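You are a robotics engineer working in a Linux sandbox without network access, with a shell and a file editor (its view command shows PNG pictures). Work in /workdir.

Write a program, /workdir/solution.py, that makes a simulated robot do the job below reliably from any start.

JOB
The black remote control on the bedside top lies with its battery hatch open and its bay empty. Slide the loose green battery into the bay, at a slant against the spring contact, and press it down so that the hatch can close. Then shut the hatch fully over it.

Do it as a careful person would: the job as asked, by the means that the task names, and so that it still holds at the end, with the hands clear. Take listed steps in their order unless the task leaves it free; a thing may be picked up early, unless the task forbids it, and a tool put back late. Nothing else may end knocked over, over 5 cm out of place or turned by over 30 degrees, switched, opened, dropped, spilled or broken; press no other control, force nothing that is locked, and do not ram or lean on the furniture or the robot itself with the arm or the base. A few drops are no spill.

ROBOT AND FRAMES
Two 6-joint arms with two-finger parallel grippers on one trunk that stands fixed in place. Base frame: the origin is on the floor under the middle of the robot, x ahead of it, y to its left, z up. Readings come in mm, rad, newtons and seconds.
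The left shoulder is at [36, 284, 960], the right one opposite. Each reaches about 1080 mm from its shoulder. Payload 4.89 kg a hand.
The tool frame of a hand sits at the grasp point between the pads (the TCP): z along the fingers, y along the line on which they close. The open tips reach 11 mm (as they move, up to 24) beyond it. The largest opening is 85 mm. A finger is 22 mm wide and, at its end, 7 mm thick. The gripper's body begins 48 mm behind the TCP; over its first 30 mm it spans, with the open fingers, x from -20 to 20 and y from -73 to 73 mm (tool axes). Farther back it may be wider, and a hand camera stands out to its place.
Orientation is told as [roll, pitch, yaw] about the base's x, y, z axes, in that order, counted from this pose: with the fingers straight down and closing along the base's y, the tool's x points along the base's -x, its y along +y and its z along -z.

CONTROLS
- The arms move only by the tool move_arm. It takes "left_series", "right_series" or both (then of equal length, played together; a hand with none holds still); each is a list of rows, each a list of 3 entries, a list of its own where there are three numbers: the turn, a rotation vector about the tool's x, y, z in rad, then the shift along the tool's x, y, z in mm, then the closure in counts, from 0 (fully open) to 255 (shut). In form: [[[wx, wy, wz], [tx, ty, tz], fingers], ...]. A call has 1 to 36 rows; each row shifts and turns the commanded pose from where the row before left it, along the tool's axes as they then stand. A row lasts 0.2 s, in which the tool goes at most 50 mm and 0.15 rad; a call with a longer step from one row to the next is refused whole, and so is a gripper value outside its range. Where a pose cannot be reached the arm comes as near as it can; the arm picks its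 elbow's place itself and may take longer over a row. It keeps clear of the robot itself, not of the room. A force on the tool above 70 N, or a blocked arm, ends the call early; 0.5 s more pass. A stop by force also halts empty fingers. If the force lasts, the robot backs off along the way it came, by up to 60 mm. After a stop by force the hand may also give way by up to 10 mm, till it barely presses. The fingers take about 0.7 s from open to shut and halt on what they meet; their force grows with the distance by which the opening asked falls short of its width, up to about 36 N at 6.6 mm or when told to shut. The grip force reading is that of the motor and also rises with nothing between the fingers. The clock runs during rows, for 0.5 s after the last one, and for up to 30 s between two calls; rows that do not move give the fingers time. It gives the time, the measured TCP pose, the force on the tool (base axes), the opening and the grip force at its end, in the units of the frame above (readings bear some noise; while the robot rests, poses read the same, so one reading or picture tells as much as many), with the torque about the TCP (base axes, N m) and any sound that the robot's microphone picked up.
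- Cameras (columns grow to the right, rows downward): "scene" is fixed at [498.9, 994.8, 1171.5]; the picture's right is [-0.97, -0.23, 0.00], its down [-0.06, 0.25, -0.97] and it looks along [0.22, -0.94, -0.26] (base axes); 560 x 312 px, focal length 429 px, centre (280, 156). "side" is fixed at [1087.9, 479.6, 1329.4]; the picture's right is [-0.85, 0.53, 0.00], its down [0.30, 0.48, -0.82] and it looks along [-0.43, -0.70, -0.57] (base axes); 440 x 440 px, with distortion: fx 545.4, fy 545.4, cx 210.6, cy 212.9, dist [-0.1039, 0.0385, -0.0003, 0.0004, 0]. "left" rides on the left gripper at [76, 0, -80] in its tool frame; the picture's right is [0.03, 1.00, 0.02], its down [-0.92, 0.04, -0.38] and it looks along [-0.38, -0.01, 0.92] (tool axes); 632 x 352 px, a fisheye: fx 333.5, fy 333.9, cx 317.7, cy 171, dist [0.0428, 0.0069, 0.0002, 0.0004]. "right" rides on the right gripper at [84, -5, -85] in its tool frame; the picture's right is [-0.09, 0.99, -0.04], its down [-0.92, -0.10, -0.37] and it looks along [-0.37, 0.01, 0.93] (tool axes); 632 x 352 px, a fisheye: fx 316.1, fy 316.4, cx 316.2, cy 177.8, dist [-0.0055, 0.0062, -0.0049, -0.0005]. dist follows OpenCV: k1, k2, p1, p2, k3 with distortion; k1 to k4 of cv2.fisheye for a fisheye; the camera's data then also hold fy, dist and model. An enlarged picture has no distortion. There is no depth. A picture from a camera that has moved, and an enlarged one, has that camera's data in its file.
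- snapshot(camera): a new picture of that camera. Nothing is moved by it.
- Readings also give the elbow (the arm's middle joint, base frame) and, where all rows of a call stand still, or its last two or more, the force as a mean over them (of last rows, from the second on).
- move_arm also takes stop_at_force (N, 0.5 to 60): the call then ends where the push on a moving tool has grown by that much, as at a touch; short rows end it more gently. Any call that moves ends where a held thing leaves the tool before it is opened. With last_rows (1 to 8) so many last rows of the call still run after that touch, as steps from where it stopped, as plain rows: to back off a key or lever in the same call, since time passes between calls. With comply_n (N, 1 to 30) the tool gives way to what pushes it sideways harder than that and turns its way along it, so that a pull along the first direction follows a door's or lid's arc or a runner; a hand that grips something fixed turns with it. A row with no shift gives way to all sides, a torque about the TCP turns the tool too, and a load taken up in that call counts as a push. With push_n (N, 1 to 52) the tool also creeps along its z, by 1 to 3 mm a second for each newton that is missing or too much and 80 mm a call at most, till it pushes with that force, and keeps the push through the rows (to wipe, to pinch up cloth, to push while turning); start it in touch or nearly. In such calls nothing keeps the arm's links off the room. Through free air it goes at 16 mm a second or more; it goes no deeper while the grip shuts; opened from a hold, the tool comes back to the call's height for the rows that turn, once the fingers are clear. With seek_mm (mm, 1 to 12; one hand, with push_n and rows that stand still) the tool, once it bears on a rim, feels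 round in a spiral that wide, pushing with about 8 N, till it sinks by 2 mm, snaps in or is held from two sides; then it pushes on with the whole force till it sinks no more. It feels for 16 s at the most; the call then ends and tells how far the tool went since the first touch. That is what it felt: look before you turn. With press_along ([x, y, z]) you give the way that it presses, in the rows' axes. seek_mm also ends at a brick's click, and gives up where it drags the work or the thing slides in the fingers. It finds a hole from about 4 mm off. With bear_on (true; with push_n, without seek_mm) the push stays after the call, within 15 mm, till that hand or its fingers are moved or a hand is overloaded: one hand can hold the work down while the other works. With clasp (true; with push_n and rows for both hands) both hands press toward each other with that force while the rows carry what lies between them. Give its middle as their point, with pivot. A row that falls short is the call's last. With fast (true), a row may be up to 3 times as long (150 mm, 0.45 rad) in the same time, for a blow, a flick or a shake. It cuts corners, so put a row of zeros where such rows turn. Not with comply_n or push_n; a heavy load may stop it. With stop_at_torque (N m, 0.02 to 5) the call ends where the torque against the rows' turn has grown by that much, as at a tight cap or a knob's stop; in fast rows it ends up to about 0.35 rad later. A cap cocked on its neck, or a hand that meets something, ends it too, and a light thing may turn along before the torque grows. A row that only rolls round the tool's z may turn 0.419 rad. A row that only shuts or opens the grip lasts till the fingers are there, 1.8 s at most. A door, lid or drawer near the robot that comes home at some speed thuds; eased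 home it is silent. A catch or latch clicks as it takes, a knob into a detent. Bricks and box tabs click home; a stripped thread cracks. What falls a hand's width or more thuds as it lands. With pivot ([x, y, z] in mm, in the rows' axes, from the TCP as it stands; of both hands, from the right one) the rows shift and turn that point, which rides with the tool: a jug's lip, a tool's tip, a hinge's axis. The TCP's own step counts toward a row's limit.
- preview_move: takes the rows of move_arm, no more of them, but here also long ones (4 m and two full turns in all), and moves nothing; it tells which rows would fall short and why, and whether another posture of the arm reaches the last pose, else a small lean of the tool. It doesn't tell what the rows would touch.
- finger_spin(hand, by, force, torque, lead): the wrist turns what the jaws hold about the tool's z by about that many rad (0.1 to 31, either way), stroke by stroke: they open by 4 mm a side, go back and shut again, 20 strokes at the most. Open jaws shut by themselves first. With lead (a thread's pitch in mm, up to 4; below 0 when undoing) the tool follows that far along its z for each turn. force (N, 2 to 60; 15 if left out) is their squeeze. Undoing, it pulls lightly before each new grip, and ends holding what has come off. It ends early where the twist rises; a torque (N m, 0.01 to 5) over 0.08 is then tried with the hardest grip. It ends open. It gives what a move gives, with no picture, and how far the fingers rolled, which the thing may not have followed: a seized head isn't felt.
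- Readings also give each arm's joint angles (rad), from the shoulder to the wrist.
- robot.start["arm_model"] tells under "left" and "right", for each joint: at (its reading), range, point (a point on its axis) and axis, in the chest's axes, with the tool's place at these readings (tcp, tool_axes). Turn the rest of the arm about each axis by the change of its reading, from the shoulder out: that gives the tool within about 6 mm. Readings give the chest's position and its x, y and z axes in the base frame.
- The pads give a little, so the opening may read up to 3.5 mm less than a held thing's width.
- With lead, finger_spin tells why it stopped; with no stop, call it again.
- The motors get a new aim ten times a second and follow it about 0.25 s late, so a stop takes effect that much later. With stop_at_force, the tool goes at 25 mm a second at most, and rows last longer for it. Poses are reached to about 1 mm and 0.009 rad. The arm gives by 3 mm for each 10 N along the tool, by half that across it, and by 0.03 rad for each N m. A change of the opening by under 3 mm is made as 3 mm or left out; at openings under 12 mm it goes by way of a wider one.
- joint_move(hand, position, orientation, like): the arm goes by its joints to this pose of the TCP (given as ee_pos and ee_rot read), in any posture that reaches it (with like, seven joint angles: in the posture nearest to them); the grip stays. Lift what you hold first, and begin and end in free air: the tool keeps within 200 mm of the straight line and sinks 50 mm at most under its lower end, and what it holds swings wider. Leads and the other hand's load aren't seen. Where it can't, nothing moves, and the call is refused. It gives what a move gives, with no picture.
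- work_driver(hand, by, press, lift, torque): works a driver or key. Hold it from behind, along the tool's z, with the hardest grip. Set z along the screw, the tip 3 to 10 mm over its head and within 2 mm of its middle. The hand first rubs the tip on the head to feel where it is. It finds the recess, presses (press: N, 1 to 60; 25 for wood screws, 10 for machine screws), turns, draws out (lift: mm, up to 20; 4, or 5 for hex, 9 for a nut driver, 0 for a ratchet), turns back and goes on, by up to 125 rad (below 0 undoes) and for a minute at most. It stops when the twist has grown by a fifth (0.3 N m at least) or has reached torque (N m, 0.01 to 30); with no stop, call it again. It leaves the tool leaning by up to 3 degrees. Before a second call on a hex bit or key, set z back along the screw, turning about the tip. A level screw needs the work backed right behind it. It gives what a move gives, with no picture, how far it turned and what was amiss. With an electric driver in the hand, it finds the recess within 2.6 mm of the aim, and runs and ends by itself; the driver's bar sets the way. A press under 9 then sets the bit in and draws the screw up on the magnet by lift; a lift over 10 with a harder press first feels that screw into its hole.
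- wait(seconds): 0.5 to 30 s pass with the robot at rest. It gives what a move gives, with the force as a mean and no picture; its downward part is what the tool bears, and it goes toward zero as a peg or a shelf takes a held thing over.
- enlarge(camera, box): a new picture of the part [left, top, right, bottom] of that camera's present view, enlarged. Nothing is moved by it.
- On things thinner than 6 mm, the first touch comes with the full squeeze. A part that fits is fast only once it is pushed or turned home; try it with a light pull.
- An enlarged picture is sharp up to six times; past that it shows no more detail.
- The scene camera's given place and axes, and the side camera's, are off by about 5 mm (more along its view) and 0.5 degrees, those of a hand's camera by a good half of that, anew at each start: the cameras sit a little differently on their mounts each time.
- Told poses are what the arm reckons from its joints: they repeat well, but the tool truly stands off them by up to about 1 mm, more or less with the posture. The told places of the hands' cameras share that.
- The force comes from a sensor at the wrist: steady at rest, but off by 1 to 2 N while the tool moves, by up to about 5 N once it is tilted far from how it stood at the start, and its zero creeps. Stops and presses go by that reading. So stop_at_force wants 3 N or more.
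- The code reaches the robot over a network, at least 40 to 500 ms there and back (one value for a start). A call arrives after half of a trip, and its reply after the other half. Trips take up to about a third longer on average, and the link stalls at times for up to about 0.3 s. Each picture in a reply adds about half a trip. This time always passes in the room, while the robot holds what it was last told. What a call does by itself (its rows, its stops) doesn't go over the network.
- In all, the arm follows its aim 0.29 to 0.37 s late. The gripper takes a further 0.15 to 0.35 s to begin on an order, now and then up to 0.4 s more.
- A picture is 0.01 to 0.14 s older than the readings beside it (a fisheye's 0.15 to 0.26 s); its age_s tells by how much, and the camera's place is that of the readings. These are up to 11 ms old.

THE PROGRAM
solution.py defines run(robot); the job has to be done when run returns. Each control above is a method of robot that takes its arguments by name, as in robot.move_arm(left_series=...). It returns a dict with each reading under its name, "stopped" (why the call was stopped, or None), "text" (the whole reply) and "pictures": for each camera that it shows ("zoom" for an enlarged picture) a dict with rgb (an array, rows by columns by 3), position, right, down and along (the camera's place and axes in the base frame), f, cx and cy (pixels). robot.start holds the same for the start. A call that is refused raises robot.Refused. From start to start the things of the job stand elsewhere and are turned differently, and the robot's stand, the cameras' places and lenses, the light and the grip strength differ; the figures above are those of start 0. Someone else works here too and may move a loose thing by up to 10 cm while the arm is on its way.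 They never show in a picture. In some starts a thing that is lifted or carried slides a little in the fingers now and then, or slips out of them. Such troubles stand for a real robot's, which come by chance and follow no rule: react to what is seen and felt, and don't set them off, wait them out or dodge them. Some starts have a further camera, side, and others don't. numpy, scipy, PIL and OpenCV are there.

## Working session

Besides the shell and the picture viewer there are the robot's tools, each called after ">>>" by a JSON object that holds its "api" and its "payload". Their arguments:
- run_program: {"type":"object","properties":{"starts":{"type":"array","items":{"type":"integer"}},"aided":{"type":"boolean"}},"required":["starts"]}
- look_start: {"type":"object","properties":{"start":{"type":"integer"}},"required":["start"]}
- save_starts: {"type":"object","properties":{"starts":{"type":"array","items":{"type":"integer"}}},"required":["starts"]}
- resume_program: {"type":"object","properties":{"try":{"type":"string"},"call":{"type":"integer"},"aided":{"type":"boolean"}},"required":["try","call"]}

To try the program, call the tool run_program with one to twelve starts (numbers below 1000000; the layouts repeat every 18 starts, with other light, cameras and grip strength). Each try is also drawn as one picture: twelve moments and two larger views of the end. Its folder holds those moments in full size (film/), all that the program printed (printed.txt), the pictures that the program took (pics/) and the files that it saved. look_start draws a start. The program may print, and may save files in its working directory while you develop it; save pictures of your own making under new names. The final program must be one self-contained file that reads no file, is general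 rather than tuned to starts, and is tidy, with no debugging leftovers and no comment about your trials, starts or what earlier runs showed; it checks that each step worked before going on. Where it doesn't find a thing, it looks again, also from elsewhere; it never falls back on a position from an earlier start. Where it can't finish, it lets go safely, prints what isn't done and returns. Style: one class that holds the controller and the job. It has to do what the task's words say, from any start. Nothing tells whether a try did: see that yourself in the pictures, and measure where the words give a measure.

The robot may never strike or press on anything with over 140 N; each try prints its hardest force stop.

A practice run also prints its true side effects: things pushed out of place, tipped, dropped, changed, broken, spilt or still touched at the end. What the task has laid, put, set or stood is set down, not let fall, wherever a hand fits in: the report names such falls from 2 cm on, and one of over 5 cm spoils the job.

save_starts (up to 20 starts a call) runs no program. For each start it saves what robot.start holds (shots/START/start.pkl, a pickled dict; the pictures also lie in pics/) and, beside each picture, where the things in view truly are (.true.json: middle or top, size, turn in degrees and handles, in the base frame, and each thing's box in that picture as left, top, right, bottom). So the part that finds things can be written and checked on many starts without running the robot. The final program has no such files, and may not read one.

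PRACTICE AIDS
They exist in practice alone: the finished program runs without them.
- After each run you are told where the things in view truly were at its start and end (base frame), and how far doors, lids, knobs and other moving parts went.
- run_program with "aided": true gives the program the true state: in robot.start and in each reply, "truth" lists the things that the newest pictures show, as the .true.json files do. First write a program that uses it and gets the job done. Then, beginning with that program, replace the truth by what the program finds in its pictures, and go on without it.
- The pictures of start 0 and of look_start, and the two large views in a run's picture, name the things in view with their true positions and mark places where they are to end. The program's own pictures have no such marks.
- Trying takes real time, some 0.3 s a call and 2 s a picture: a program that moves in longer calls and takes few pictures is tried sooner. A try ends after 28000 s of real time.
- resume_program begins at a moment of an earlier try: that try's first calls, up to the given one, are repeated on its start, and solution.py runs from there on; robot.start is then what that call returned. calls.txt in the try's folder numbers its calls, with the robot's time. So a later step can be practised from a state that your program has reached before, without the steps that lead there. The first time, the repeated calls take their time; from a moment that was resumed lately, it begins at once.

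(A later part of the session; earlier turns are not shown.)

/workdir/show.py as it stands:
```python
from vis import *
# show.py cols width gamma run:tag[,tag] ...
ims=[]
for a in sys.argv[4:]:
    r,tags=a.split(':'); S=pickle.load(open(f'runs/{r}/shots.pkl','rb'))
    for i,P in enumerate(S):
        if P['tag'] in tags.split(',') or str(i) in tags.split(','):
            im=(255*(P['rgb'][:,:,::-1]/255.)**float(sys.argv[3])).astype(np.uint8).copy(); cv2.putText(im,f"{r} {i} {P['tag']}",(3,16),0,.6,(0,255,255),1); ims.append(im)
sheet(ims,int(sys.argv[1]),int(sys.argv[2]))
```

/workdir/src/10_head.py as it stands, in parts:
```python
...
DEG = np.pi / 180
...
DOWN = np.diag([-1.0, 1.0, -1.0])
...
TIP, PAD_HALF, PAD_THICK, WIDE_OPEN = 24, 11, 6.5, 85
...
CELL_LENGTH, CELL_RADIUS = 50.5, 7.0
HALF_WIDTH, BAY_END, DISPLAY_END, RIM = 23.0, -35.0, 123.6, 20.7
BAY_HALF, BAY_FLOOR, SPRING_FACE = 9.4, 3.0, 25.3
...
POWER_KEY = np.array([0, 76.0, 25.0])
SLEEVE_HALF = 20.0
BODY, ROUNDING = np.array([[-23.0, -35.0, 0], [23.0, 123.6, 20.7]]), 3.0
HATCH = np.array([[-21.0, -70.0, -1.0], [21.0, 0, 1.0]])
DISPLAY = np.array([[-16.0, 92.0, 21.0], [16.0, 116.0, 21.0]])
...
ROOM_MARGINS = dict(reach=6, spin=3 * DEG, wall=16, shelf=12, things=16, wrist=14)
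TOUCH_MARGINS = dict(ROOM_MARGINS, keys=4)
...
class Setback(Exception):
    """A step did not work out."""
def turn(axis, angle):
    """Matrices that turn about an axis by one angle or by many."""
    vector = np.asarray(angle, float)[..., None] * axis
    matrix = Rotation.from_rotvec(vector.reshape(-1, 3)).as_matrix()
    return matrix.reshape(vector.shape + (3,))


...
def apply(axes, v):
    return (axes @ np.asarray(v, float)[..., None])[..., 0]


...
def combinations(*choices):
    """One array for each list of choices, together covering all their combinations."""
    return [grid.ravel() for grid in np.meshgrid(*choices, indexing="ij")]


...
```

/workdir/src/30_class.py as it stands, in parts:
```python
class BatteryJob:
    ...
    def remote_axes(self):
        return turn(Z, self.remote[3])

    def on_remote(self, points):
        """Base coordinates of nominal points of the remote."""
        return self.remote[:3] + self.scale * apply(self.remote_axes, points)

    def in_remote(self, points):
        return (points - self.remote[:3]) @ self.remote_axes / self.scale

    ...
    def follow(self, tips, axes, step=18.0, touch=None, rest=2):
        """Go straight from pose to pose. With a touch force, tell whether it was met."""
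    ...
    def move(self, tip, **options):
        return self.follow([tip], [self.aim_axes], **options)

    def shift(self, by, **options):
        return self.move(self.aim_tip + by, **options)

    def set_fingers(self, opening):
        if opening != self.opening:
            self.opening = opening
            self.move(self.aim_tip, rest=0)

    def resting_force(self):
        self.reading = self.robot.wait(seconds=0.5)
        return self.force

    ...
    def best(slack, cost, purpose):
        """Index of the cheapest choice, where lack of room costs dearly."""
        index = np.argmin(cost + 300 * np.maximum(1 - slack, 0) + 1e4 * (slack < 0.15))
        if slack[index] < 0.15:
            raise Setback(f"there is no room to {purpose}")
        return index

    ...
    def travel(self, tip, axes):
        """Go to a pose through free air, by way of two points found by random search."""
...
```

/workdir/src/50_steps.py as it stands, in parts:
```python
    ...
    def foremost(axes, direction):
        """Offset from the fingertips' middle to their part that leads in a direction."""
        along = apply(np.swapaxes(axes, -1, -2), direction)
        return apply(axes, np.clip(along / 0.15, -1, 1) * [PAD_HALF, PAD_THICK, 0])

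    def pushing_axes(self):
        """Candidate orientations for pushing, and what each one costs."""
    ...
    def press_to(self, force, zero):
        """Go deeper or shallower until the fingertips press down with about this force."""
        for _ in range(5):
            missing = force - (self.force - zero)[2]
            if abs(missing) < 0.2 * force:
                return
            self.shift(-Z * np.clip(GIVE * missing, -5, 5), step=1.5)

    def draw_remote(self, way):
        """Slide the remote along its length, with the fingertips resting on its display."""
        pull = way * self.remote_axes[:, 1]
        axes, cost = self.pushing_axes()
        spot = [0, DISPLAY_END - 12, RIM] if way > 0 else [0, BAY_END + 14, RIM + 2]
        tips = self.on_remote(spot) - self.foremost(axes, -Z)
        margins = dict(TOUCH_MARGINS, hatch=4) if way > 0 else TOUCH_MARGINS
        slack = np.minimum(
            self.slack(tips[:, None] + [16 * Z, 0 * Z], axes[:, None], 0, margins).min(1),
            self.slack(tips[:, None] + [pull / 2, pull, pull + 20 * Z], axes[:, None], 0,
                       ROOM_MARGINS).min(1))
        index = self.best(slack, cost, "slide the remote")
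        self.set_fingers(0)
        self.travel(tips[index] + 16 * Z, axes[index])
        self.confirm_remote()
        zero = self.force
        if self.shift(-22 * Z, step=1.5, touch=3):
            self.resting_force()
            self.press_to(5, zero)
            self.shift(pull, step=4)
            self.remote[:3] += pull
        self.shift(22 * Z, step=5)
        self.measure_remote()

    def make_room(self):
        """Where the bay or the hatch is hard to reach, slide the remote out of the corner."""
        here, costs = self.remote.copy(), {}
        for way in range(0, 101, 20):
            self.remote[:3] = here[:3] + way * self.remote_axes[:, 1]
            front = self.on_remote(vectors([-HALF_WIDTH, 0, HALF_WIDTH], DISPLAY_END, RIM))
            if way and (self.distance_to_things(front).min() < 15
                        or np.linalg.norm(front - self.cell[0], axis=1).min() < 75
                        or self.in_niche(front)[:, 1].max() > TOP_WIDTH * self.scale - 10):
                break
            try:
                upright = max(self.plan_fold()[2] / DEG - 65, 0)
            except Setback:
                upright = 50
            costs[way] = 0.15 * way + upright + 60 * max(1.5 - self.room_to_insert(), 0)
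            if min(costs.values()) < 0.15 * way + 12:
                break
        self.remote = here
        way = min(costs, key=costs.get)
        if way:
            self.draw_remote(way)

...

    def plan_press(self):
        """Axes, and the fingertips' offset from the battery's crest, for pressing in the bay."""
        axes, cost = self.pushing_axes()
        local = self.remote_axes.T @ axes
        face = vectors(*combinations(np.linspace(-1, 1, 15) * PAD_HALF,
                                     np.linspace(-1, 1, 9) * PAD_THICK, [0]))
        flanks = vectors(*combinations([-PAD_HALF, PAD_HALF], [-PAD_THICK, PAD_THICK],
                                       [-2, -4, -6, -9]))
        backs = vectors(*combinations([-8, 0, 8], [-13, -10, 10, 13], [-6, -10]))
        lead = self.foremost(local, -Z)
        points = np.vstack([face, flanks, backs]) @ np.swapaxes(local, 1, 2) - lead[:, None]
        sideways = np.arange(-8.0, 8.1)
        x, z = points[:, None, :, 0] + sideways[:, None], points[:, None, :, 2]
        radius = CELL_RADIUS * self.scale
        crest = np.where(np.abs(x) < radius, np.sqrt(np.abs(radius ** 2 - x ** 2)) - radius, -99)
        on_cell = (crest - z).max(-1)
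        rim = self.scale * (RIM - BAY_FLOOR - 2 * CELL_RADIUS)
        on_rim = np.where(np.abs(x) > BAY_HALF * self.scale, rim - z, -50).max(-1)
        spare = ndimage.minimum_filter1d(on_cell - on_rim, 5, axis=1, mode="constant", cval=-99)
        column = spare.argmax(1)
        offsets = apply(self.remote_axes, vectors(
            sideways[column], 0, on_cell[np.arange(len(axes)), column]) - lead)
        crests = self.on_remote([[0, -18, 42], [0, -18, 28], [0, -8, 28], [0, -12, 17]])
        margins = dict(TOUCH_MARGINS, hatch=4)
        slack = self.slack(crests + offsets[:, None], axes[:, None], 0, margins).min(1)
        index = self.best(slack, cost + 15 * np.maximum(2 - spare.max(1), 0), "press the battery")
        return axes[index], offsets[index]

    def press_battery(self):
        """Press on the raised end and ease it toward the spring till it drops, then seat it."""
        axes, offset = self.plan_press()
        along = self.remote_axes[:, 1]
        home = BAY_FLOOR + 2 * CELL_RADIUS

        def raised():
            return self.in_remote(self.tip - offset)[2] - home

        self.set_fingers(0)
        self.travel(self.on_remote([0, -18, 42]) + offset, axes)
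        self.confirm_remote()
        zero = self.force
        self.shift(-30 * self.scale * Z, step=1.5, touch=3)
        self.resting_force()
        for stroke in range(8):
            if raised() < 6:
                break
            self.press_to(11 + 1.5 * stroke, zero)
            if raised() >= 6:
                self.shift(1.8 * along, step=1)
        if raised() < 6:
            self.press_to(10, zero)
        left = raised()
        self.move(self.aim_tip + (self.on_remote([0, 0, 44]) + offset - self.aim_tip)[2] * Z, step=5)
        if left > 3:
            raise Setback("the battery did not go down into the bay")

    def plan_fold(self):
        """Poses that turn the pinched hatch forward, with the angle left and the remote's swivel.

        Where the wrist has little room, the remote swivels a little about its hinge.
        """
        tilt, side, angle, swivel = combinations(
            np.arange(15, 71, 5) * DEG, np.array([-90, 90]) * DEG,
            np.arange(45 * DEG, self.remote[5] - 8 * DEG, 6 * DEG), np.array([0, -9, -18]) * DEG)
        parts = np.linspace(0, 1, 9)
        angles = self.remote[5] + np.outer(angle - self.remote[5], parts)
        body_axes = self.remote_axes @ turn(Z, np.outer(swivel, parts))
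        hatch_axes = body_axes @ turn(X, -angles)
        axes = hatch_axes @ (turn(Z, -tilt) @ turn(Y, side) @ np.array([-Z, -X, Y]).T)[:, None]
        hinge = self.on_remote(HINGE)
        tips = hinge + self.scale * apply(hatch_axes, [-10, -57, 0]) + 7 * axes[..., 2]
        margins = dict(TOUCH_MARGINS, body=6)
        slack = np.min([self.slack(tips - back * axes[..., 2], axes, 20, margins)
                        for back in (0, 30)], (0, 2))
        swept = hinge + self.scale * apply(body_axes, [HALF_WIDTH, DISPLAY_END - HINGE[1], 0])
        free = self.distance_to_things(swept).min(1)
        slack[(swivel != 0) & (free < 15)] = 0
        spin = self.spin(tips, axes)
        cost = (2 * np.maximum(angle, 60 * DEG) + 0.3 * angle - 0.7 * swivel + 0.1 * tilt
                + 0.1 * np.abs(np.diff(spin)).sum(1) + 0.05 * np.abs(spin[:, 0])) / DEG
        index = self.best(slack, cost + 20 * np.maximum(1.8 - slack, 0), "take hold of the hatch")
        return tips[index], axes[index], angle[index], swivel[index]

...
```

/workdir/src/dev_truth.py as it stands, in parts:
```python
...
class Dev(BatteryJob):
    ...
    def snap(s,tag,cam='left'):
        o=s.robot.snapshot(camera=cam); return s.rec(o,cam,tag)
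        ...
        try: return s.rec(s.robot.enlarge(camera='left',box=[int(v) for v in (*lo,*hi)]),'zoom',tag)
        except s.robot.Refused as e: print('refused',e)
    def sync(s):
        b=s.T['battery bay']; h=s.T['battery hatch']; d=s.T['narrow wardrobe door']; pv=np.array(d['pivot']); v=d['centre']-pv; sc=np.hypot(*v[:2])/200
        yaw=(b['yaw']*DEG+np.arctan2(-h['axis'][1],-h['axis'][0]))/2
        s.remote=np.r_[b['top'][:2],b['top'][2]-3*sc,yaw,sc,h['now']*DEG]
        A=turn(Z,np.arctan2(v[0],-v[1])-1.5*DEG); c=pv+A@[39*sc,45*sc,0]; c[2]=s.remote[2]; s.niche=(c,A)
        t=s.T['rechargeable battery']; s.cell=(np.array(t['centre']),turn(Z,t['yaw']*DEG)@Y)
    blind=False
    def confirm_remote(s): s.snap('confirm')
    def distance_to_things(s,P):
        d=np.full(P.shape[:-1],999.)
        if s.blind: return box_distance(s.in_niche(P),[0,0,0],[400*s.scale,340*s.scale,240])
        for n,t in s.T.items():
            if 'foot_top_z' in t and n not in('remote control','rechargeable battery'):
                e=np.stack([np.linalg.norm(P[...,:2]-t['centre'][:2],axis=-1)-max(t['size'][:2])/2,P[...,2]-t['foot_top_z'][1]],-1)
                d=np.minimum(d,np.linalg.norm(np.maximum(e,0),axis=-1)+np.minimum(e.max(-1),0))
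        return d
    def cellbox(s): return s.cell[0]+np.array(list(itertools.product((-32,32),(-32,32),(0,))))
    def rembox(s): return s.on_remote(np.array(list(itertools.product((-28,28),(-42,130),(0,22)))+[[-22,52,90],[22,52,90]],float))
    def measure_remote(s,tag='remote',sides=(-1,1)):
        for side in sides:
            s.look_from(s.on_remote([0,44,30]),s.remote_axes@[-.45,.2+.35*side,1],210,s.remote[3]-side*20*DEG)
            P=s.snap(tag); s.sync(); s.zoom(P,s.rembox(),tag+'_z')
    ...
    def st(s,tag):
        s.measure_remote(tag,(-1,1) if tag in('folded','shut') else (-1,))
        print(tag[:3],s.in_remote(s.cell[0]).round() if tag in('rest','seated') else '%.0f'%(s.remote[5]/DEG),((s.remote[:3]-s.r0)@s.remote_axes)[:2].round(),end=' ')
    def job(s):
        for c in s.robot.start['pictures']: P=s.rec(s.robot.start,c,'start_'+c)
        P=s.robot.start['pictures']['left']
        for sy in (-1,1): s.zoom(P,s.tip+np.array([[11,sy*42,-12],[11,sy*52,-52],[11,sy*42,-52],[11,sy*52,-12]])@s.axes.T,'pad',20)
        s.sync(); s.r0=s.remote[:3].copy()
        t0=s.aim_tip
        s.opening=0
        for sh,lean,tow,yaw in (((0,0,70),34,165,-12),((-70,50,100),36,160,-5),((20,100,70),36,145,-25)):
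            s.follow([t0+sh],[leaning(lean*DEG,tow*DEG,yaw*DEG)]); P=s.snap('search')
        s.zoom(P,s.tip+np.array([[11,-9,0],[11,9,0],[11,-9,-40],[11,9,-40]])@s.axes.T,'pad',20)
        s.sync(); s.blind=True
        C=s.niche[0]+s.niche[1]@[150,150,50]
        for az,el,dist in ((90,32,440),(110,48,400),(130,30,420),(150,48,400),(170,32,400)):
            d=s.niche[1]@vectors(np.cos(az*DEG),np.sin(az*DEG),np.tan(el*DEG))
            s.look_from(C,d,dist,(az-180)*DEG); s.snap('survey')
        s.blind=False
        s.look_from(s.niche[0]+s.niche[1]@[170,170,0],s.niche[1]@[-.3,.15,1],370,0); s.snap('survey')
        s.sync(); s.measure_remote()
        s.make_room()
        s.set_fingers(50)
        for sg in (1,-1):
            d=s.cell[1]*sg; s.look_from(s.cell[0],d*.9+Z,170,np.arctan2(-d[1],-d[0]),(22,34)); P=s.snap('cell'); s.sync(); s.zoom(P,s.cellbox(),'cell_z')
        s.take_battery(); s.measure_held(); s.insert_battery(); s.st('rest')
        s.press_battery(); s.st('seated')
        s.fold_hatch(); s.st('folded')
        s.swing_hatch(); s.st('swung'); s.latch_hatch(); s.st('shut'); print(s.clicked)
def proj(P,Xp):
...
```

```bash
cd /workdir && cat > src/x1.py <<'E'
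class X1(Dev):
    def log(s,tag):
        f=s.force; P=s.snap('p'); s.sync(); t=s.T['rechargeable battery']
        print(tag,'tip',s.in_remote(s.tip+s.axes@s.corner),'F',(f-s.zero)@s.remote_axes,'cell',s.in_remote(s.cell[0]),'spr',s.T['spring contact']['now'],'rem',((s.remote[:3]-s.r0)@s.remote_axes)[:2].round(),'%.0f'%(s.remote[3]/DEG))
    def job(s):
        s.opening=22
        s.snap('a','scene'); P=s.snap('a'); s.sync(); s.r0=s.remote[:3].copy(); self=s
        tilt,lean,side=combinations(np.arange(8,31,2)*DEG,np.arange(14,35,4)*DEG,np.array([-90,90])*DEG)
        twists=np.linspace(-10,15,6)*DEG
        axes=(self.remote_axes@turn(Y,-tilt)@turn(X,-lean))[:,None]@turn(Z,side[:,None]+twists)@DOWN
        corner=np.sign(side)[:,None]*[-PAD_HALF,PAD_THICK,0]
        tips=self.on_remote([-12.5,-22,RIM])-apply(axes,corner[:,None])
        along=self.remote_axes[:,1]
        m=dict(TOUCH_MARGINS,hatch=4)
        slack=np.minimum(self.slack(tips,axes,0,m).min(1),self.slack(tips[:,0]-9*along+14*Z,axes[:,0],0,m))
        i=self.best(slack,(2*tilt+.3*np.abs(lean-26*DEG))/DEG,'lever')
        print(tilt[i]/DEG,lean[i]/DEG,side[i]/DEG,slack[i],axes[i,0]@corner[i],self.foremost(axes[i,0],-Z))
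        s.corner=corner[i]
        self.set_fingers(0)
        self.travel(tips[i,0]-9*along+14*Z,axes[i,0])
        s.zero=zero=self.force
        self.shift(-20*Z,step=1.5,touch=3); self.resting_force(); s.log('touch')
        self.move(self.tip+1*Z); s.log('up')
        self.shift(9*along,step=1.5); s.log('slid')
        self.press_to(12,zero); s.log('pressed')
        pivot=self.aim_tip+self.aim_axes@corner[i]
        for A in axes[i,1:]:
            self.follow([pivot-A@corner[i]],[A]); s.log('tw')
        self.shift(22*Z-3*along,step=3); s.log('off')
        s.st('rest')
        s.press_battery(); s.st('seated')
def run(robot):
    j=X1(robot)
    try: j.job()
    finally: pickle.dump(j.shots,open('shots.pkl','wb'))
E
cat src/10_head.py src/20_camera.py src/30_class.py src/50_steps.py src/dev_truth.py src/x1.py > solution.py
```

```text
(no output)
```

>>> {"api": "resume_program", "payload": {"try": "015_start18", "call": 71, "aided": true}}

```text
start 18: the program ran to its end; ended at 187 s after 40 calls; force stops 0; side effects: remote was pushed out of place; picture: runs/022_start18/film.png
truly, at the start (base frame, mm): rechargeable battery middle [806.0, 65.0, 721.0], turned -146.0 degrees; remote control battery bay top [927.0, -158.0, 717.0], turned -22.0 degrees; remote control battery hatch middle [943.0, -119.0, 772.0], turned to 110.0 degrees (shut 0.0, open 110.0); lid middle [787.0, -94.0, 906.0], turned -26.0 degrees; narrow wardrobe door middle [657.0, -507.0, 1201.0], turned to 0.0 degrees (shut 0.0, open 88.0); water bottle middle [787.0, -94.0, 812.0], turned -26.0 degrees
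truly, at the end (base frame, mm): rechargeable battery middle [964.0, -80.0, 724.0], turned -20.0 degrees; remote control battery bay top [962.0, -80.0, 717.0], turned -20.0 degrees; remote control battery hatch middle [976.0, -40.0, 772.0], turned to 110.0 degrees (shut 0.0, open 110.0); remote control minus key middle [969.0, -26.0, 738.0], slid to -0.0 (shut 0.0, open 2.0); remote control power key middle [989.0, -3.0, 738.0], slid to -0.0 (shut 0.0, open 2.0); remote control plus key middle [991.0, -33.0, 738.0], slid to -0.0 (shut 0.0, open 2.0); remote control middle [978.0, -35.0, 725.0], turned -20.0 degrees; remote control spring contact middle [971.0, -53.0, 726.0], slid to 1.3 (shut 0.0, open 3.0); lid middle [787.0, -94.0, 906.0], turned -26.0 degrees; water bottle middle [787.0, -94.0, 812.0], turned -26.0 degrees; right bedside drawer middle [864.0, -87.0, 598.0], slid to 0.0 (shut 0.0, open 299.0); narrow wardrobe door middle [657.0, -507.0, 1201.0], turned to 0.0 degrees (shut 0.0, open 88.0)
truly, parts that move: remote control battery hatch turns from 0 (shut) to 110 (open) degrees: 110 at the start, 110 to 110 on the way, 110 at the end; narrow wardrobe door turns from 0 (shut) to 88 (open) degrees: 0 at the start, 0 to 0 on the way, 0 at the end; remote control minus key slides from 0 (shut) to 2 (open) mm: -0 at the start, -0 to -0 on the way, -0 at the end; remote control power key slides from 0 (shut) to 2 (open) mm: -0 at the start, -0 to -0 on the way, -0 at the end; remote control plus key slides from 0 (shut) to 2 (open) mm: -0 at the start, -0 to -0 on the way, -0 at the end; remote control spring contact slides from 0 (shut) to 3 (open) mm: -0 at the start, -0 to 3.2 on the way, 1.3 at the end; right bedside drawer slides from 0 (shut) to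 299 (open) mm: 0 at the start, 0 to 0 on the way, 0 at the end
26.0 26.0 -90.0 1.1685799790003746 [ 2.2 10.7 -6.7] [ 2.2 10.7 -6.7]
touch tip [-11.4 -31.7  18.5] F [ 0.1 -0.1  0.7] cell [ 2.8 -1.9 16.2] spr -0.0 rem [0. 0.] -22
up tip [-11.2 -32.6  19.6] F [0.2 0.2 0.3] cell [ 2.8 -1.9 16.2] spr -0.0 rem [0. 0.] -21
slid tip [-11.7 -24.7  19.7] F [ 0.2 -0.8 -0.1] cell [ 2.8 -1.9 16.2] spr -0.0 rem [0. 0.] -21
pressed tip [-11.9 -24.1  18.3] F [-1.4 -1.9  9.7] cell [ 2.4 -1.1 16.2] spr -0.0 rem [ 1. -1.] -21
tw tip [-12.  -25.1  18.4] F [ 1.5 -1.6 10.1] cell [ 2.4 -1.1 16.2] spr 0.4 rem [2. 1.] -21
tw tip [-12.4 -25.2  18.3] F [ 0.2 -2.   9.1] cell [ 2.4 -1.1 16.2] spr 1.1 rem [2. 1.] -21
tw tip [-12.6 -25.1  18.7] F [-1.8 -0.1  9. ] cell [ 2.1 -0.2 16.2] spr 1.9 rem [2. 1.] -21
tw tip [-12.7 -24.9  18.8] F [-1.1  0.3  8.7] cell [ 2.6  1.  15.2] spr 2.8 rem [2. 1.] -20
tw tip [-12.9 -24.9  18.7] F [-2.1 -0.7  9.7] cell [ 2.3  1.8 15.2] spr 3.2 rem [2. 1.] -20
off tip [-13.3 -29.4  33.9] F [ 0.6 -0.5 -0.7] cell [ 1.8  0.6 15.2] spr 2.1 rem [1. 3.] -20
res [ 2.  1. 15.] [1. 3.] sea [ 2.  1. 10.] [2. 4.]
```

```bash
cd /workdir
python - <<'E'
import re
s=open('src/50_steps.py').read()
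a=s.index('    def draw_remote'); b=s.index('    def make_room')
s=s[:a]+'''    def slide_remote(self, pull, spots):
        """Slide the remote, with the fingertips resting on the first spot that is in easy reach."""
        axes, cost = self.pushing_axes()
        spot, pose = combinations(np.arange(len(spots)), np.arange(len(axes)))
        axes, cost = axes[pose], cost[pose] + 40 * spot
        tips = self.on_remote(spots)[spot] - self.foremost(axes, -Z)
        margins = dict(TOUCH_MARGINS, hatch=4) if self.remote[5] > 20 * DEG else TOUCH_MARGINS
        slack = np.minimum(
            self.slack(tips[:, None] + [16 * Z, 0 * Z], axes[:, None], 0, margins).min(1),
            self.slack(tips[:, None] + [pull / 2, pull, pull + 20 * Z], axes[:, None], 0,
                       ROOM_MARGINS).min(1))
        index = self.best(slack, cost, "slide the remote")
        self.set_fingers(0)
        self.travel(tips[index] + 16 * Z, axes[index])
        self.confirm_remote()
        zero = self.force
        if self.shift(-24 * Z, step=1.5, touch=3):
            self.resting_force()
            self.press_to(5, zero)
            self.shift(pull, step=4)
            self.remote[:3] += pull
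        self.shift(24 * Z, step=5)
        self.measure_remote()

'''+s[b:]
s=s.replace("self.draw_remote(way)","self.slide_remote(way * self.remote_axes[:, 1], [DISPLAY_SPOT])")
a=s.index('    def plan_press')
s=s[:a]+'''    def lever_battery(self):
        """Push the battery into its spring until its plus end dips behind the contact.

        A plain push would slide the remote away. So one corner of the shut fingertips
        pins the rim of the bay, and the hand twists about it until the other corner pushes.
        """
        tilt, lean, side = combinations(np.arange(10, 33, 2) * DEG, np.arange(14, 39, 4) * DEG,
                                        np.array([-90, 90]) * DEG)
        twists = side[:, None] + np.linspace(-10, 18, 8) * DEG
        axes = (self.remote_axes @ turn(Y, -tilt) @ turn(X, -lean))[:, None] @ turn(Z, twists) @ DOWN
        corners = apply(axes, np.sign(side)[:, None, None] * [-PAD_HALF, PAD_THICK, 0])
        tips = self.on_remote([-BAY_HALF - 3.3, -22, RIM]) - corners
        along = self.remote_axes[:, 1]
        starts = tips[:, 0] - 9 * along + 14 * Z
        margins = dict(TOUCH_MARGINS, hatch=4)
        slack = np.minimum(self.slack(tips, axes, 0, margins).min(1),
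                           self.slack(starts, axes[:, 0], 0, margins))
        index = self.best(slack, (2 * tilt + 0.5 * np.abs(lean - 26 * DEG)) / DEG, "push the battery")
        self.set_fingers(0)
        self.travel(starts[index], axes[index, 0])
        self.confirm_remote()
        zero = self.force
        if self.shift(-22 * Z, step=1.5, touch=3):
            self.resting_force()
            self.move(self.tip + Z)
            self.shift(9 * along, step=1.5)
            self.press_to(13, zero)
            self.follow(self.aim_tip + corners[index, 0] - corners[index], axes[index])
        self.shift(24 * Z - 4 * along, step=3)

'''+s[a:]
a=s.index('    def press_battery'); b=s.index('    def plan_fold')
s=s[:a]+'''    def press_battery(self):
        """Press the battery down, first at its raised end and then at its middle."""
        axes, offset = self.plan_press()
        self.set_fingers(0)
        for y in (-17, 0):
            above = self.on_remote([0, y, 42]) + offset
            self.travel(above, axes)
            self.confirm_remote()
            zero = self.force
            self.shift(-32 * self.scale * Z, step=1.5, touch=3)
            self.resting_force()
            for force in (11, 14, 18, 24):
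                self.press_to(force, zero)
                raised = self.in_remote(self.tip - offset)[2] - BAY_FLOOR - 2 * CELL_RADIUS
                print('r%.1f' % raised, end=' ')
                if raised < 2.5:
                    break
                self.shift(1.8 * self.remote_axes[:, 1] * (y < 0), step=1)
            self.shift((above - self.aim_tip) * Z, step=5)
            if raised >= 2.5:
                raise Setback("the battery did not go down into the bay")

'''+s[b:]
s=s.replace("crests = self.on_remote([[0, -18, 42], [0, -18, 28], [0, -8, 28], [0, -12, 17]])","crests = self.on_remote([[0, -17, 42], [0, -17, 17], [0, 0, 42], [0, 0, 17]])")
s+='''
    def put_remote_back(self):
        """Slide the remote back to where it lay, if the work has moved it."""
        spots = np.array([HATCH_SPOT, DISPLAY_SPOT])
        for _ in range(5):
            pulls = (self.first_spots - self.on_remote(spots)) * [1, 1, 0]
            if np.linalg.norm(pulls.mean(0)) > 22:
                order = np.argsort(-self.on_remote(spots) @ pulls.mean(0))
                self.slide_remote(0.9 * pulls.mean(0), spots[order])
            elif np.linalg.norm(pulls[1] - pulls[0]) > 50:
                self.slide_remote(pulls[1], spots[1:])
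            else:
                return
        raise Setback("the remote is not back in its place")
'''
open('src/50_steps.py','w').write(s)
h=open('src/10_head.py').read()
h=h.replace("SLEEVE_HALF = 20.0\n","SLEEVE_HALF = 20.0\nHATCH_SPOT, DISPLAY_SPOT = [0, -15, RIM + 2], [0, 111, RIM]  # where a finger may rest\n")
open('src/10_head.py','w').write(h)
d=open('src/dev_truth.py').read()
d=d.replace("        s.make_room()\n","        s.first_spots=s.on_remote([HATCH_SPOT,DISPLAY_SPOT]); s.make_room()\n")
d=d.replace("s.press_battery(); s.st('seated')","s.lever_battery(); s.snap('x'); s.snap('x','scene'); print('spr',s.T.get('spring contact',{}).get('now'),end=' '); s.st('rest'); s.press_battery(); s.st('seated')")
d=d.replace("print(s.clicked)","print(s.clicked); s.put_remote_back()")
d=d.replace("    blind=False\n","""    blind=False
    def look_from(s,*a):
        try: super().look_from(*a)
        except Setback as e: print('LOOK',e,np.round(s.reading['left_joint angles'],1))
""")
open('src/dev_truth.py','w').write(d)
E
cat src/10_head.py src/20_camera.py src/30_class.py src/50_steps.py src/dev_truth.py > solution.py
```

```text
(no output)
```

>>> {"api": "run_program", "payload": {"starts": [2,4,5,7,9,10], "aided": true}}

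```text
start 2: the program ran to its end; ended at 99 s after 60 calls; force stops 0; side effects: none; picture: runs/023_start2/film.png
truly, at the start (base frame, mm): rechargeable battery middle [822.0, 171.0, 722.0], turned -57.0 degrees; remote control battery bay top [916.0, -25.0, 718.0], turned -4.0 degrees; remote control battery hatch middle [918.0, 15.0, 772.0], turned to 110.0 degrees (shut 0.0, open 110.0); narrow wardrobe door middle [780.0, -346.0, 1198.0], turned to 0.0 degrees (shut 0.0, open 88.0); mirror door middle [685.0, -685.0, 1197.0], turned to 0.0 degrees (shut 0.0, open 75.0)
truly, at the end (base frame, mm): rechargeable battery middle [826.0, 110.0, 722.0], turned -61.0 degrees; remote control battery bay top [911.0, -4.0, 718.0], turned -7.0 degrees; remote control battery hatch middle [916.0, 36.0, 772.0], turned to 110.0 degrees (shut 0.0, open 110.0); remote control minus key middle [906.0, 48.0, 739.0], slid to -0.0 (shut 0.0, open 2.0); remote control power key middle [921.0, 73.0, 739.0], slid to -0.0 (shut 0.0, open 2.0); remote control middle [917.0, 41.0, 726.0], turned -7.0 degrees; remote control spring contact middle [914.0, 21.0, 727.0], slid to -0.0 (shut 0.0, open 3.0); remote control plus key middle [928.0, 45.0, 739.0], slid to -0.0 (shut 0.0, open 2.0); right bedside drawer middle [898.0, 90.0, 600.0], slid to 0.0 (shut 0.0, open 288.0); narrow wardrobe door middle [780.0, -346.0, 1198.0], turned to 0.0 degrees (shut 0.0, open 88.0); medicine box middle [1030.0, 202.0, 766.0], turned 63.0 degrees; water bottle middle [1113.0, 8.0, 825.0], turned -90.0 degrees; lid middle [1113.0, 8.0, 930.0], turned -90.0 degrees; right bedside door middle [768.0, 79.0, 330.0], turned to 0.0 degrees (shut 0.0, open 88.0); mirror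 door middle [685.0, -685.0, 1197.0], turned to 0.0 degrees (shut 0.0, open 75.0)
truly, parts that move: remote control battery hatch turns from 0 (shut) to 110 (open) degrees: 110 at the start, 110 to 110 on the way, 110 at the end; narrow wardrobe door turns from 0 (shut) to 88 (open) degrees: 0 at the start, 0 to 0 on the way, 0 at the end; mirror door turns from 0 (shut) to 75 (open) degrees: 0 at the start, 0 to 0 on the way, 0 at the end; remote control power key slides from 0 (shut) to 2 (open) mm: -0 at the start, -0 to -0 on the way, -0 at the end; remote control minus key slides from 0 (shut) to 2 (open) mm: -0 at the start, -0 to -0 on the way, -0 at the end; remote control plus key slides from 0 (shut) to 2 (open) mm: -0 at the start, -0 to -0 on the way, -0 at the end; right bedside drawer slides from 0 (shut) to 288 (open) mm: 0 at the start, 0 to 0 on the way, 0 at the end; remote control spring contact slides from 0 (shut) to 3 (open) mm: -0 at the start, -0 to -0 on the way, -0 at the end
SETBACK stopped in row 5 (left hand): the held thing left the tool; the commanded pose is now the measured one ['run', 'job', 'insert_battery', 'travel', 'follow']

start 4: the program ran to its end; ended at 92 s after 43 calls; force stops 0; side effects: the hand isn't clear of remote cell; picture: runs/023_start4/film.png
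truly, at the start (base frame, mm): rechargeable battery middle [791.0, 137.0, 774.0], turned 14.0 degrees; remote control battery bay top [907.0, -14.0, 770.0], turned -9.0 degrees; remote control battery hatch middle [912.0, 24.0, 825.0], turned to 105.4 degrees (shut 0.0, open 110.0); narrow wardrobe door middle [729.0, -371.0, 1286.0], turned to 0.0 degrees (shut 0.0, open 88.0); remote control minus key middle [903.0, 39.0, 791.0], slid to -0.0 (shut 0.0, open 2.0); remote control power key middle [919.0, 64.0, 791.0], slid to -0.0 (shut 0.0, open 2.0); remote control middle [914.0, 32.0, 778.0], turned -9.0 degrees; remote control plus key middle [926.0, 35.0, 791.0], slid to -0.0 (shut 0.0, open 2.0)
truly, at the end (base frame, mm): rechargeable battery middle [792.0, 132.0, 774.0], turned 15.0 degrees; remote control battery bay top [907.0, -14.0, 770.0], turned -9.0 degrees; remote control battery hatch middle [912.0, 24.0, 825.0], turned to 105.4 degrees (shut 0.0, open 110.0); remote control minus key middle [903.0, 39.0, 791.0], slid to -0.0 (shut 0.0, open 2.0); remote control power key middle [919.0, 64.0, 791.0], slid to -0.0 (shut 0.0, open 2.0); remote control middle [914.0, 32.0, 778.0], turned -9.0 degrees; remote control plus key middle [926.0, 35.0, 791.0], slid to -0.0 (shut 0.0, open 2.0); remote control spring contact middle [911.0, 12.0, 779.0], slid to -0.0 (shut 0.0, open 3.0); right bedside drawer middle [864.0, 65.0, 644.0], slid to 0.0 (shut 0.0, open 291.0); cologne bottle middle [1077.0, 177.0, 825.0], turned 84.0 degrees; narrow wardrobe door middle [729.0, -371.0, 1286.0], turned to 0.0 degrees (shut 0.0, open 88.0); cologne cap middle [1077.0, 177.0, 880.0], turned 84.0 degrees; food tin middle [1070.0, -11.0, 814.0], turned -128.0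 degrees
truly, parts that move: remote control battery hatch turns from 0 (shut) to 110 (open) degrees: 105.4 at the start, 105.4 to 105.4 on the way, 105.4 at the end; narrow wardrobe door turns from 0 (shut) to 88 (open) degrees: 0 at the start, 0 to 0 on the way, 0 at the end; remote control minus key slides from 0 (shut) to 2 (open) mm: -0 at the start, -0 to -0 on the way, -0 at the end; remote control power key slides from 0 (shut) to 2 (open) mm: -0 at the start, -0 to -0 on the way, -0 at the end; remote control plus key slides from 0 (shut) to 2 (open) mm: -0 at the start, -0 to -0 on the way, -0 at the end; right bedside drawer slides from 0 (shut) to 291 (open) mm: 0 at the start, 0 to 0 on the way, 0 at the end; remote control spring contact slides from 0 (shut) to 3 (open) mm: -0 at the start, -0 to -0 on the way, -0 at the end; right bedside door turns from 0 (shut) to 88 (open) degrees: 0 at the start, 0 to 0 on the way, 0 at the end
SETBACK stopped in row 6 (left hand): the held thing left the tool; the commanded pose is now the measured one ['run', 'job', 'take_battery', 'shift', 'move', 'follow']

start 5: the program ran to its end; ended at 276 s after 124 calls; force stops 0; side effects: none; picture: runs/023_start5/film.png
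truly, at the start (base frame, mm): rechargeable battery middle [759.0, 212.0, 677.0], turned -154.0 degrees; remote control battery bay top [798.0, -4.0, 673.0], turned -16.0 degrees; remote control battery hatch middle [807.0, 29.0, 724.0], turned to 103.6 degrees (shut 0.0, open 110.0); narrow wardrobe door middle [697.0, -331.0, 1135.0], turned to 0.0 degrees (shut 0.0, open 88.0); remote control power key middle [818.0, 66.0, 693.0], slid to -0.0 (shut 0.0, open 2.0); remote control minus key middle [801.0, 45.0, 693.0], slid to -0.0 (shut 0.0, open 2.0); remote control plus key middle [821.0, 39.0, 693.0], slid to -0.0 (shut 0.0, open 2.0); remote control middle [810.0, 37.0, 680.0], turned -16.0 degrees; cologne cap middle [1005.0, 189.0, 764.0], turned -148.0 degrees; cologne bottle middle [1005.0, 189.0, 719.0], turned -148.0 degrees; mirror door middle [580.0, -638.0, 1135.0], turned to 0.0 degrees (shut 0.0, open 75.0)
truly, at the end (base frame, mm): rechargeable battery middle [802.0, 7.0, 680.0], turned -17.0 degrees; remote control battery bay top [800.0, 7.0, 673.0], turned -17.0 degrees; remote control battery hatch middle [798.0, 1.0, 691.0], turned to -0.0 degrees (shut 0.0, open 110.0); remote control power key middle [821.0, 77.0, 693.0], slid to -0.0 (shut 0.0, open 2.0); remote control minus key middle [804.0, 56.0, 693.0], slid to -0.0 (shut 0.0, open 2.0); remote control plus key middle [824.0, 50.0, 693.0], slid to -0.0 (shut 0.0, open 2.0); remote control middle [812.0, 48.0, 680.0], turned -17.0 degrees; remote control spring contact middle [807.0, 31.0, 681.0], slid to 1.3 (shut 0.0, open 3.0); medicine box middle [1012.0, 51.0, 720.0], turned -117.0 degrees; cologne cap middle [1005.0, 189.0, 764.0], turned -148.0 degrees; cologne bottle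 middle [1005.0, 189.0, 719.0], turned -148.0 degrees; right bedside drawer middle [842.0, 64.0, 560.0], slid to 0.0 (shut 0.0, open 268.0); narrow wardrobe door middle [697.0, -331.0, 1135.0], turned to 0.0 degrees (shut 0.0, open 88.0)
truly, parts that move: remote control battery hatch turns from 0 (shut) to 110 (open) degrees: 103.6 at the start, -0 to 104 on the way, -0 at the end; narrow wardrobe door turns from 0 (shut) to 88 (open) degrees: 0 at the start, 0 to 0 on the way, 0 at the end; remote control power key slides from 0 (shut) to 2 (open) mm: -0 at the start, -0 to -0 on the way, -0 at the end; remote control minus key slides from 0 (shut) to 2 (open) mm: -0 at the start, -0 to -0 on the way, -0 at the end; remote control plus key slides from 0 (shut) to 2 (open) mm: -0 at the start, -0 to -0 on the way, -0 at the end; mirror door turns from 0 (shut) to 75 (open) degrees: 0 at the start, 0 to 0 on the way, 0 at the end; remote control spring contact slides from 0 (shut) to 3 (open) mm: -0 at the start, -0 to 2.9 on the way, 1.3 at the end; right bedside drawer slides from 0 (shut) to 268 (open) mm: 0 at the start, 0 to 0 on the way, 0 at the end
res [ 0. -1. 17.] [0. 2.] spr 2.2 res [ 2.  2. 14.] [-1.  8.] r1.3 r-1.0 sea [ 2. -0. 10.] [-1. 10.] fol 57 [-1. 11.] swu 10 [-1. 11.] shu -0 [-1. 11.] True

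start 7: the program ran to its end; ended at 246 s after 131 calls; force stops 0; side effects: none; picture: runs/023_start7/film.png
truly, at the start (base frame, mm): rechargeable battery middle [878.0, 94.0, 680.0], turned 138.0 degrees; remote control battery bay top [887.0, -64.0, 676.0], turned 14.0 degrees; remote control battery hatch middle [878.0, -28.0, 725.0], turned to 110.0 degrees (shut 0.0, open 110.0); narrow wardrobe door middle [709.0, -424.0, 1131.0], turned to 0.0 degrees (shut 0.0, open 88.0); remote control power key middle [869.0, 5.0, 696.0], slid to -0.0 (shut 0.0, open 2.0); remote control minus key middle [865.0, -21.0, 696.0], slid to -0.0 (shut 0.0, open 2.0); cologne cap middle [999.0, 67.0, 783.0], turned -129.0 degrees; remote control plus key middle [885.0, -16.0, 696.0], slid to -0.0 (shut 0.0, open 2.0); remote control middle [877.0, -24.0, 683.0], turned 14.0 degrees
truly, at the end (base frame, mm): rechargeable battery middle [874.0, -47.0, 683.0], turned -2.0 degrees; remote control battery bay top [875.0, -47.0, 676.0], turned -2.0 degrees; remote control battery hatch middle [875.0, -54.0, 694.0], turned to -0.0 degrees (shut 0.0, open 110.0); remote control power key middle [877.0, 24.0, 696.0], slid to -0.0 (shut 0.0, open 2.0); remote control plus key middle [887.0, -1.0, 696.0], slid to -0.0 (shut 0.0, open 2.0); remote control minus key middle [866.0, 0.0, 696.0], slid to -0.0 (shut 0.0, open 2.0); cologne cap middle [999.0, 67.0, 783.0], turned -129.0 degrees; remote control middle [876.0, -6.0, 683.0], turned -2.0 degrees; remote control spring contact middle [876.0, -22.0, 684.0], slid to 1.2 (shut 0.0, open 3.0); cologne bottle middle [999.0, 67.0, 730.0], turned -129.0 degrees; bulb box middle [1065.0, -57.0, 727.0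], turned -110.0 degrees; right bedside drawer middle [874.0, -46.0, 565.0], slid to 0.0 (shut 0.0, open 263.0); narrow wardrobe door middle [709.0, -424.0, 1131.0], turned to 0.0 degrees (shut 0.0, open 88.0)
truly, parts that move: remote control battery hatch turns from 0 (shut) to 110 (open) degrees: 110 at the start, -0 to 110 on the way, -0 at the end; narrow wardrobe door turns from 0 (shut) to 88 (open) degrees: 0 at the start, 0 to 0 on the way, 0 at the end; remote control power key slides from 0 (shut) to 2 (open) mm: -0 at the start, -0 to -0 on the way, -0 at the end; remote control minus key slides from 0 (shut) to 2 (open) mm: -0 at the start, -0 to -0 on the way, -0 at the end; remote control plus key slides from 0 (shut) to 2 (open) mm: -0 at the start, -0 to -0 on the way, -0 at the end; right bedside drawer slides from 0 (shut) to 263 (open) mm: 0 at the start, 0 to 0 on the way, 0 at the end; remote control spring contact slides from 0 (shut) to 3 (open) mm: -0 at the start, -0 to 2.8 on the way, 1.2 at the end; right bedside door turns from 0 (shut) to 88 (open) degrees: 0 at the start, 0 to 0 on the way, 0 at the end
res [-2. -2. 17.] [-0.  3.] spr 1.8 res [-1.  0. 16.] [ 0. 12.] r4.5 r-0.1 r-0.3 sea [-1.  0. 10.] [ 1. 15.] fol 57 [-12.  17.] swu 7 [-12.  16.] shu -0 [-13.  17.] True

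start 9: the program ran to its end; ended at 228 s after 128 calls; force stops 0; side effects: none; picture: runs/023_start9/film.png
truly, at the start (base frame, mm): rechargeable battery middle [658.0, 33.0, 600.0], turned 165.0 degrees; remote control battery bay top [758.0, -87.0, 596.0], turned -19.0 degrees; remote control battery hatch middle [770.0, -52.0, 645.0], turned to 110.0 degrees (shut 0.0, open 110.0); narrow wardrobe door middle [607.0, -478.0, 1004.0], turned to 0.0 degrees (shut 0.0, open 88.0); remote control power key middle [782.0, -19.0, 616.0], slid to -0.0 (shut 0.0, open 2.0); remote control minus key middle [764.0, -39.0, 616.0], slid to -0.0 (shut 0.0, open 2.0); remote control plus key middle [784.0, -46.0, 616.0], slid to -0.0 (shut 0.0, open 2.0); remote control middle [772.0, -47.0, 603.0], turned -19.0 degrees; book middle [921.0, -147.0, 676.0], turned 32.0 degrees; right bedside drawer middle [751.0, -88.0, 496.0], slid to 0.0 (shut 0.0, open 265.0)
truly, at the end (base frame, mm): rechargeable battery middle [760.0, -75.0, 603.0], turned -20.0 degrees; remote control battery bay top [762.0, -76.0, 596.0], turned -20.0 degrees; remote control battery hatch middle [759.0, -82.0, 614.0], turned to -0.0 degrees (shut 0.0, open 110.0); remote control power key middle [786.0, -8.0, 616.0], slid to -0.0 (shut 0.0, open 2.0); remote control plus key middle [788.0, -35.0, 616.0], slid to -0.0 (shut 0.0, open 2.0); remote control minus key middle [768.0, -28.0, 616.0], slid to -0.0 (shut 0.0, open 2.0); remote control middle [776.0, -36.0, 603.0], turned -20.0 degrees; remote control spring contact middle [770.0, -52.0, 604.0], slid to 1.1 (shut 0.0, open 3.0); book middle [921.0, -147.0, 676.0], turned 32.0 degrees; right bedside drawer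 middle [751.0, -88.0, 496.0], slid to 0.0 (shut 0.0, open 265.0); narrow wardrobe door middle [607.0, -478.0, 1004.0], turned to 0.0 degrees (shut 0.0, open 88.0)
truly, parts that move: remote control battery hatch turns from 0 (shut) to 110 (open) degrees: 110 at the start, -0 to 110 on the way, -0 at the end; narrow wardrobe door turns from 0 (shut) to 88 (open) degrees: 0 at the start, 0 to 0 on the way, 0 at the end; remote control power key slides from 0 (shut) to 2 (open) mm: -0 at the start, -0 to -0 on the way, -0 at the end; remote control minus key slides from 0 (shut) to 2 (open) mm: -0 at the start, -0 to -0 on the way, -0 at the end; remote control plus key slides from 0 (shut) to 2 (open) mm: -0 at the start, -0 to -0 on the way, -0 at the end; right bedside drawer slides from 0 (shut) to 265 (open) mm: 0 at the start, 0 to 0 on the way, 0 at the end; remote control spring contact slides from 0 (shut) to 3 (open) mm: -0 at the start, -0 to 2.8 on the way, 1.1 at the end; right bedside door turns from 0 (shut) to 88 (open) degrees: 0 at the start, 0 to 0 on the way, 0 at the end
res [-2. -2. 17.] [0. 2.] spr 1.9 res [ 0.  0. 16.] [-1. 10.] r-0.5 r-0.4 sea [-2.  0.  9.] [ 0. 11.] fol 45 [ 0. 12.] swu 9 [ 0. 12.] shu -0 [ 0. 12.] True

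start 10: the program ran to its end; ended at 212 s after 128 calls; force stops 0; side effects: none; picture: runs/023_start10/film.png
truly, at the start (base frame, mm): rechargeable battery middle [829.0, 55.0, 717.0], turned 43.0 degrees; remote control battery bay top [914.0, -63.0, 713.0], turned -15.0 degrees; remote control battery hatch middle [925.0, -23.0, 768.0], turned to 110.0 degrees (shut 0.0, open 110.0); narrow wardrobe door middle [715.0, -504.0, 1190.0], turned to 0.0 degrees (shut 0.0, open 88.0); thread cone middle [866.0, -202.0, 768.0], turned 32.0 degrees
truly, at the end (base frame, mm): rechargeable battery middle [920.0, -53.0, 720.0], turned -13.0 degrees; remote control battery bay top [918.0, -52.0, 713.0], turned -14.0 degrees; remote control battery hatch middle [917.0, -59.0, 733.0], turned to -0.0 degrees (shut 0.0, open 110.0); remote control power key middle [937.0, 25.0, 735.0], slid to -0.0 (shut 0.0, open 2.0); remote control minus key middle [920.0, 2.0, 735.0], slid to -0.0 (shut 0.0, open 2.0); remote control plus key middle [942.0, -4.0, 735.0], slid to -0.0 (shut 0.0, open 2.0); remote control middle [930.0, -7.0, 721.0], turned -14.0 degrees; remote control spring contact middle [925.0, -25.0, 722.0], slid to 1.3 (shut 0.0, open 3.0); toilet roll middle [1074.0, -96.0, 760.0], turned 28.0 degrees; thread cone middle [866.0, -202.0, 768.0], turned 32.0 degrees; right bedside drawer middle [907.0, -83.0, 596.0], slid to 0.0 (shut 0.0, open 295.0); narrow wardrobe door middle [715.0, -504.0, 1190.0], turned to 0.0 degrees (shut 0.0, open 88.0)
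truly, parts that move: remote control battery hatch turns from 0 (shut) to 110 (open) degrees: 110 at the start, -0 to 110 on the way, -0 at the end; narrow wardrobe door turns from 0 (shut) to 88 (open) degrees: 0 at the start, 0 to 0 on the way, 0 at the end; remote control power key slides from 0 (shut) to 2 (open) mm: -0 at the start, -0 to -0 on the way, -0 at the end; remote control minus key slides from 0 (shut) to 2 (open) mm: -0 at the start, -0 to -0 on the way, -0 at the end; remote control plus key slides from 0 (shut) to 2 (open) mm: -0 at the start, -0 to -0 on the way, -0 at the end; right bedside drawer slides from 0 (shut) to 295 (open) mm: 0 at the start, 0 to 0 on the way, 0 at the end; remote control spring contact slides from 0 (shut) to 3 (open) mm: -0 at the start, -0 to 3.2 on the way, 1.3 at the end; right bedside door turns from 0 (shut) to 88 (open) degrees: 0 at the start, 0 to 0 on the way, 0 at the end
res [-0. -2. 16.] [-0.  1.] spr 2.1 res [ 1.  0. 15.] [-0.  8.] r-2.5 r-2.4 sea [ 2. -0. 10.] [ 2. 10.] fol 45 [ 1. 12.] swu 10 [ 1. 12.] shu -0 [ 1. 12.] True
```

```bash
cd /workdir
tail -n 6 runs/023_start4/calls.txt | cut -c1-260; tail -n 7 runs/023_start2/calls.txt | cut -c1-260; python show.py 4 400 0.7 023_start2:hover_z,held_z 023_start4:hover_z 023_start5:held_z 023_start7:hover_z,held_z 023_start9:hover_z,held_z
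```

```text
38 80.1 s enlarge
39 81.6 s move_arm
40 85.8 s move_arm
41 87.6 s move_arm
42 89.5 s move_arm
43 91.8 s move_arm
54 91.7 s move_arm
55 93.1 s move_arm
56 94.6 s move_arm
57 96.5 s move_arm
58 96.6 s snapshot
59 96.7 s enlarge
60 98.9 s move_arm
```

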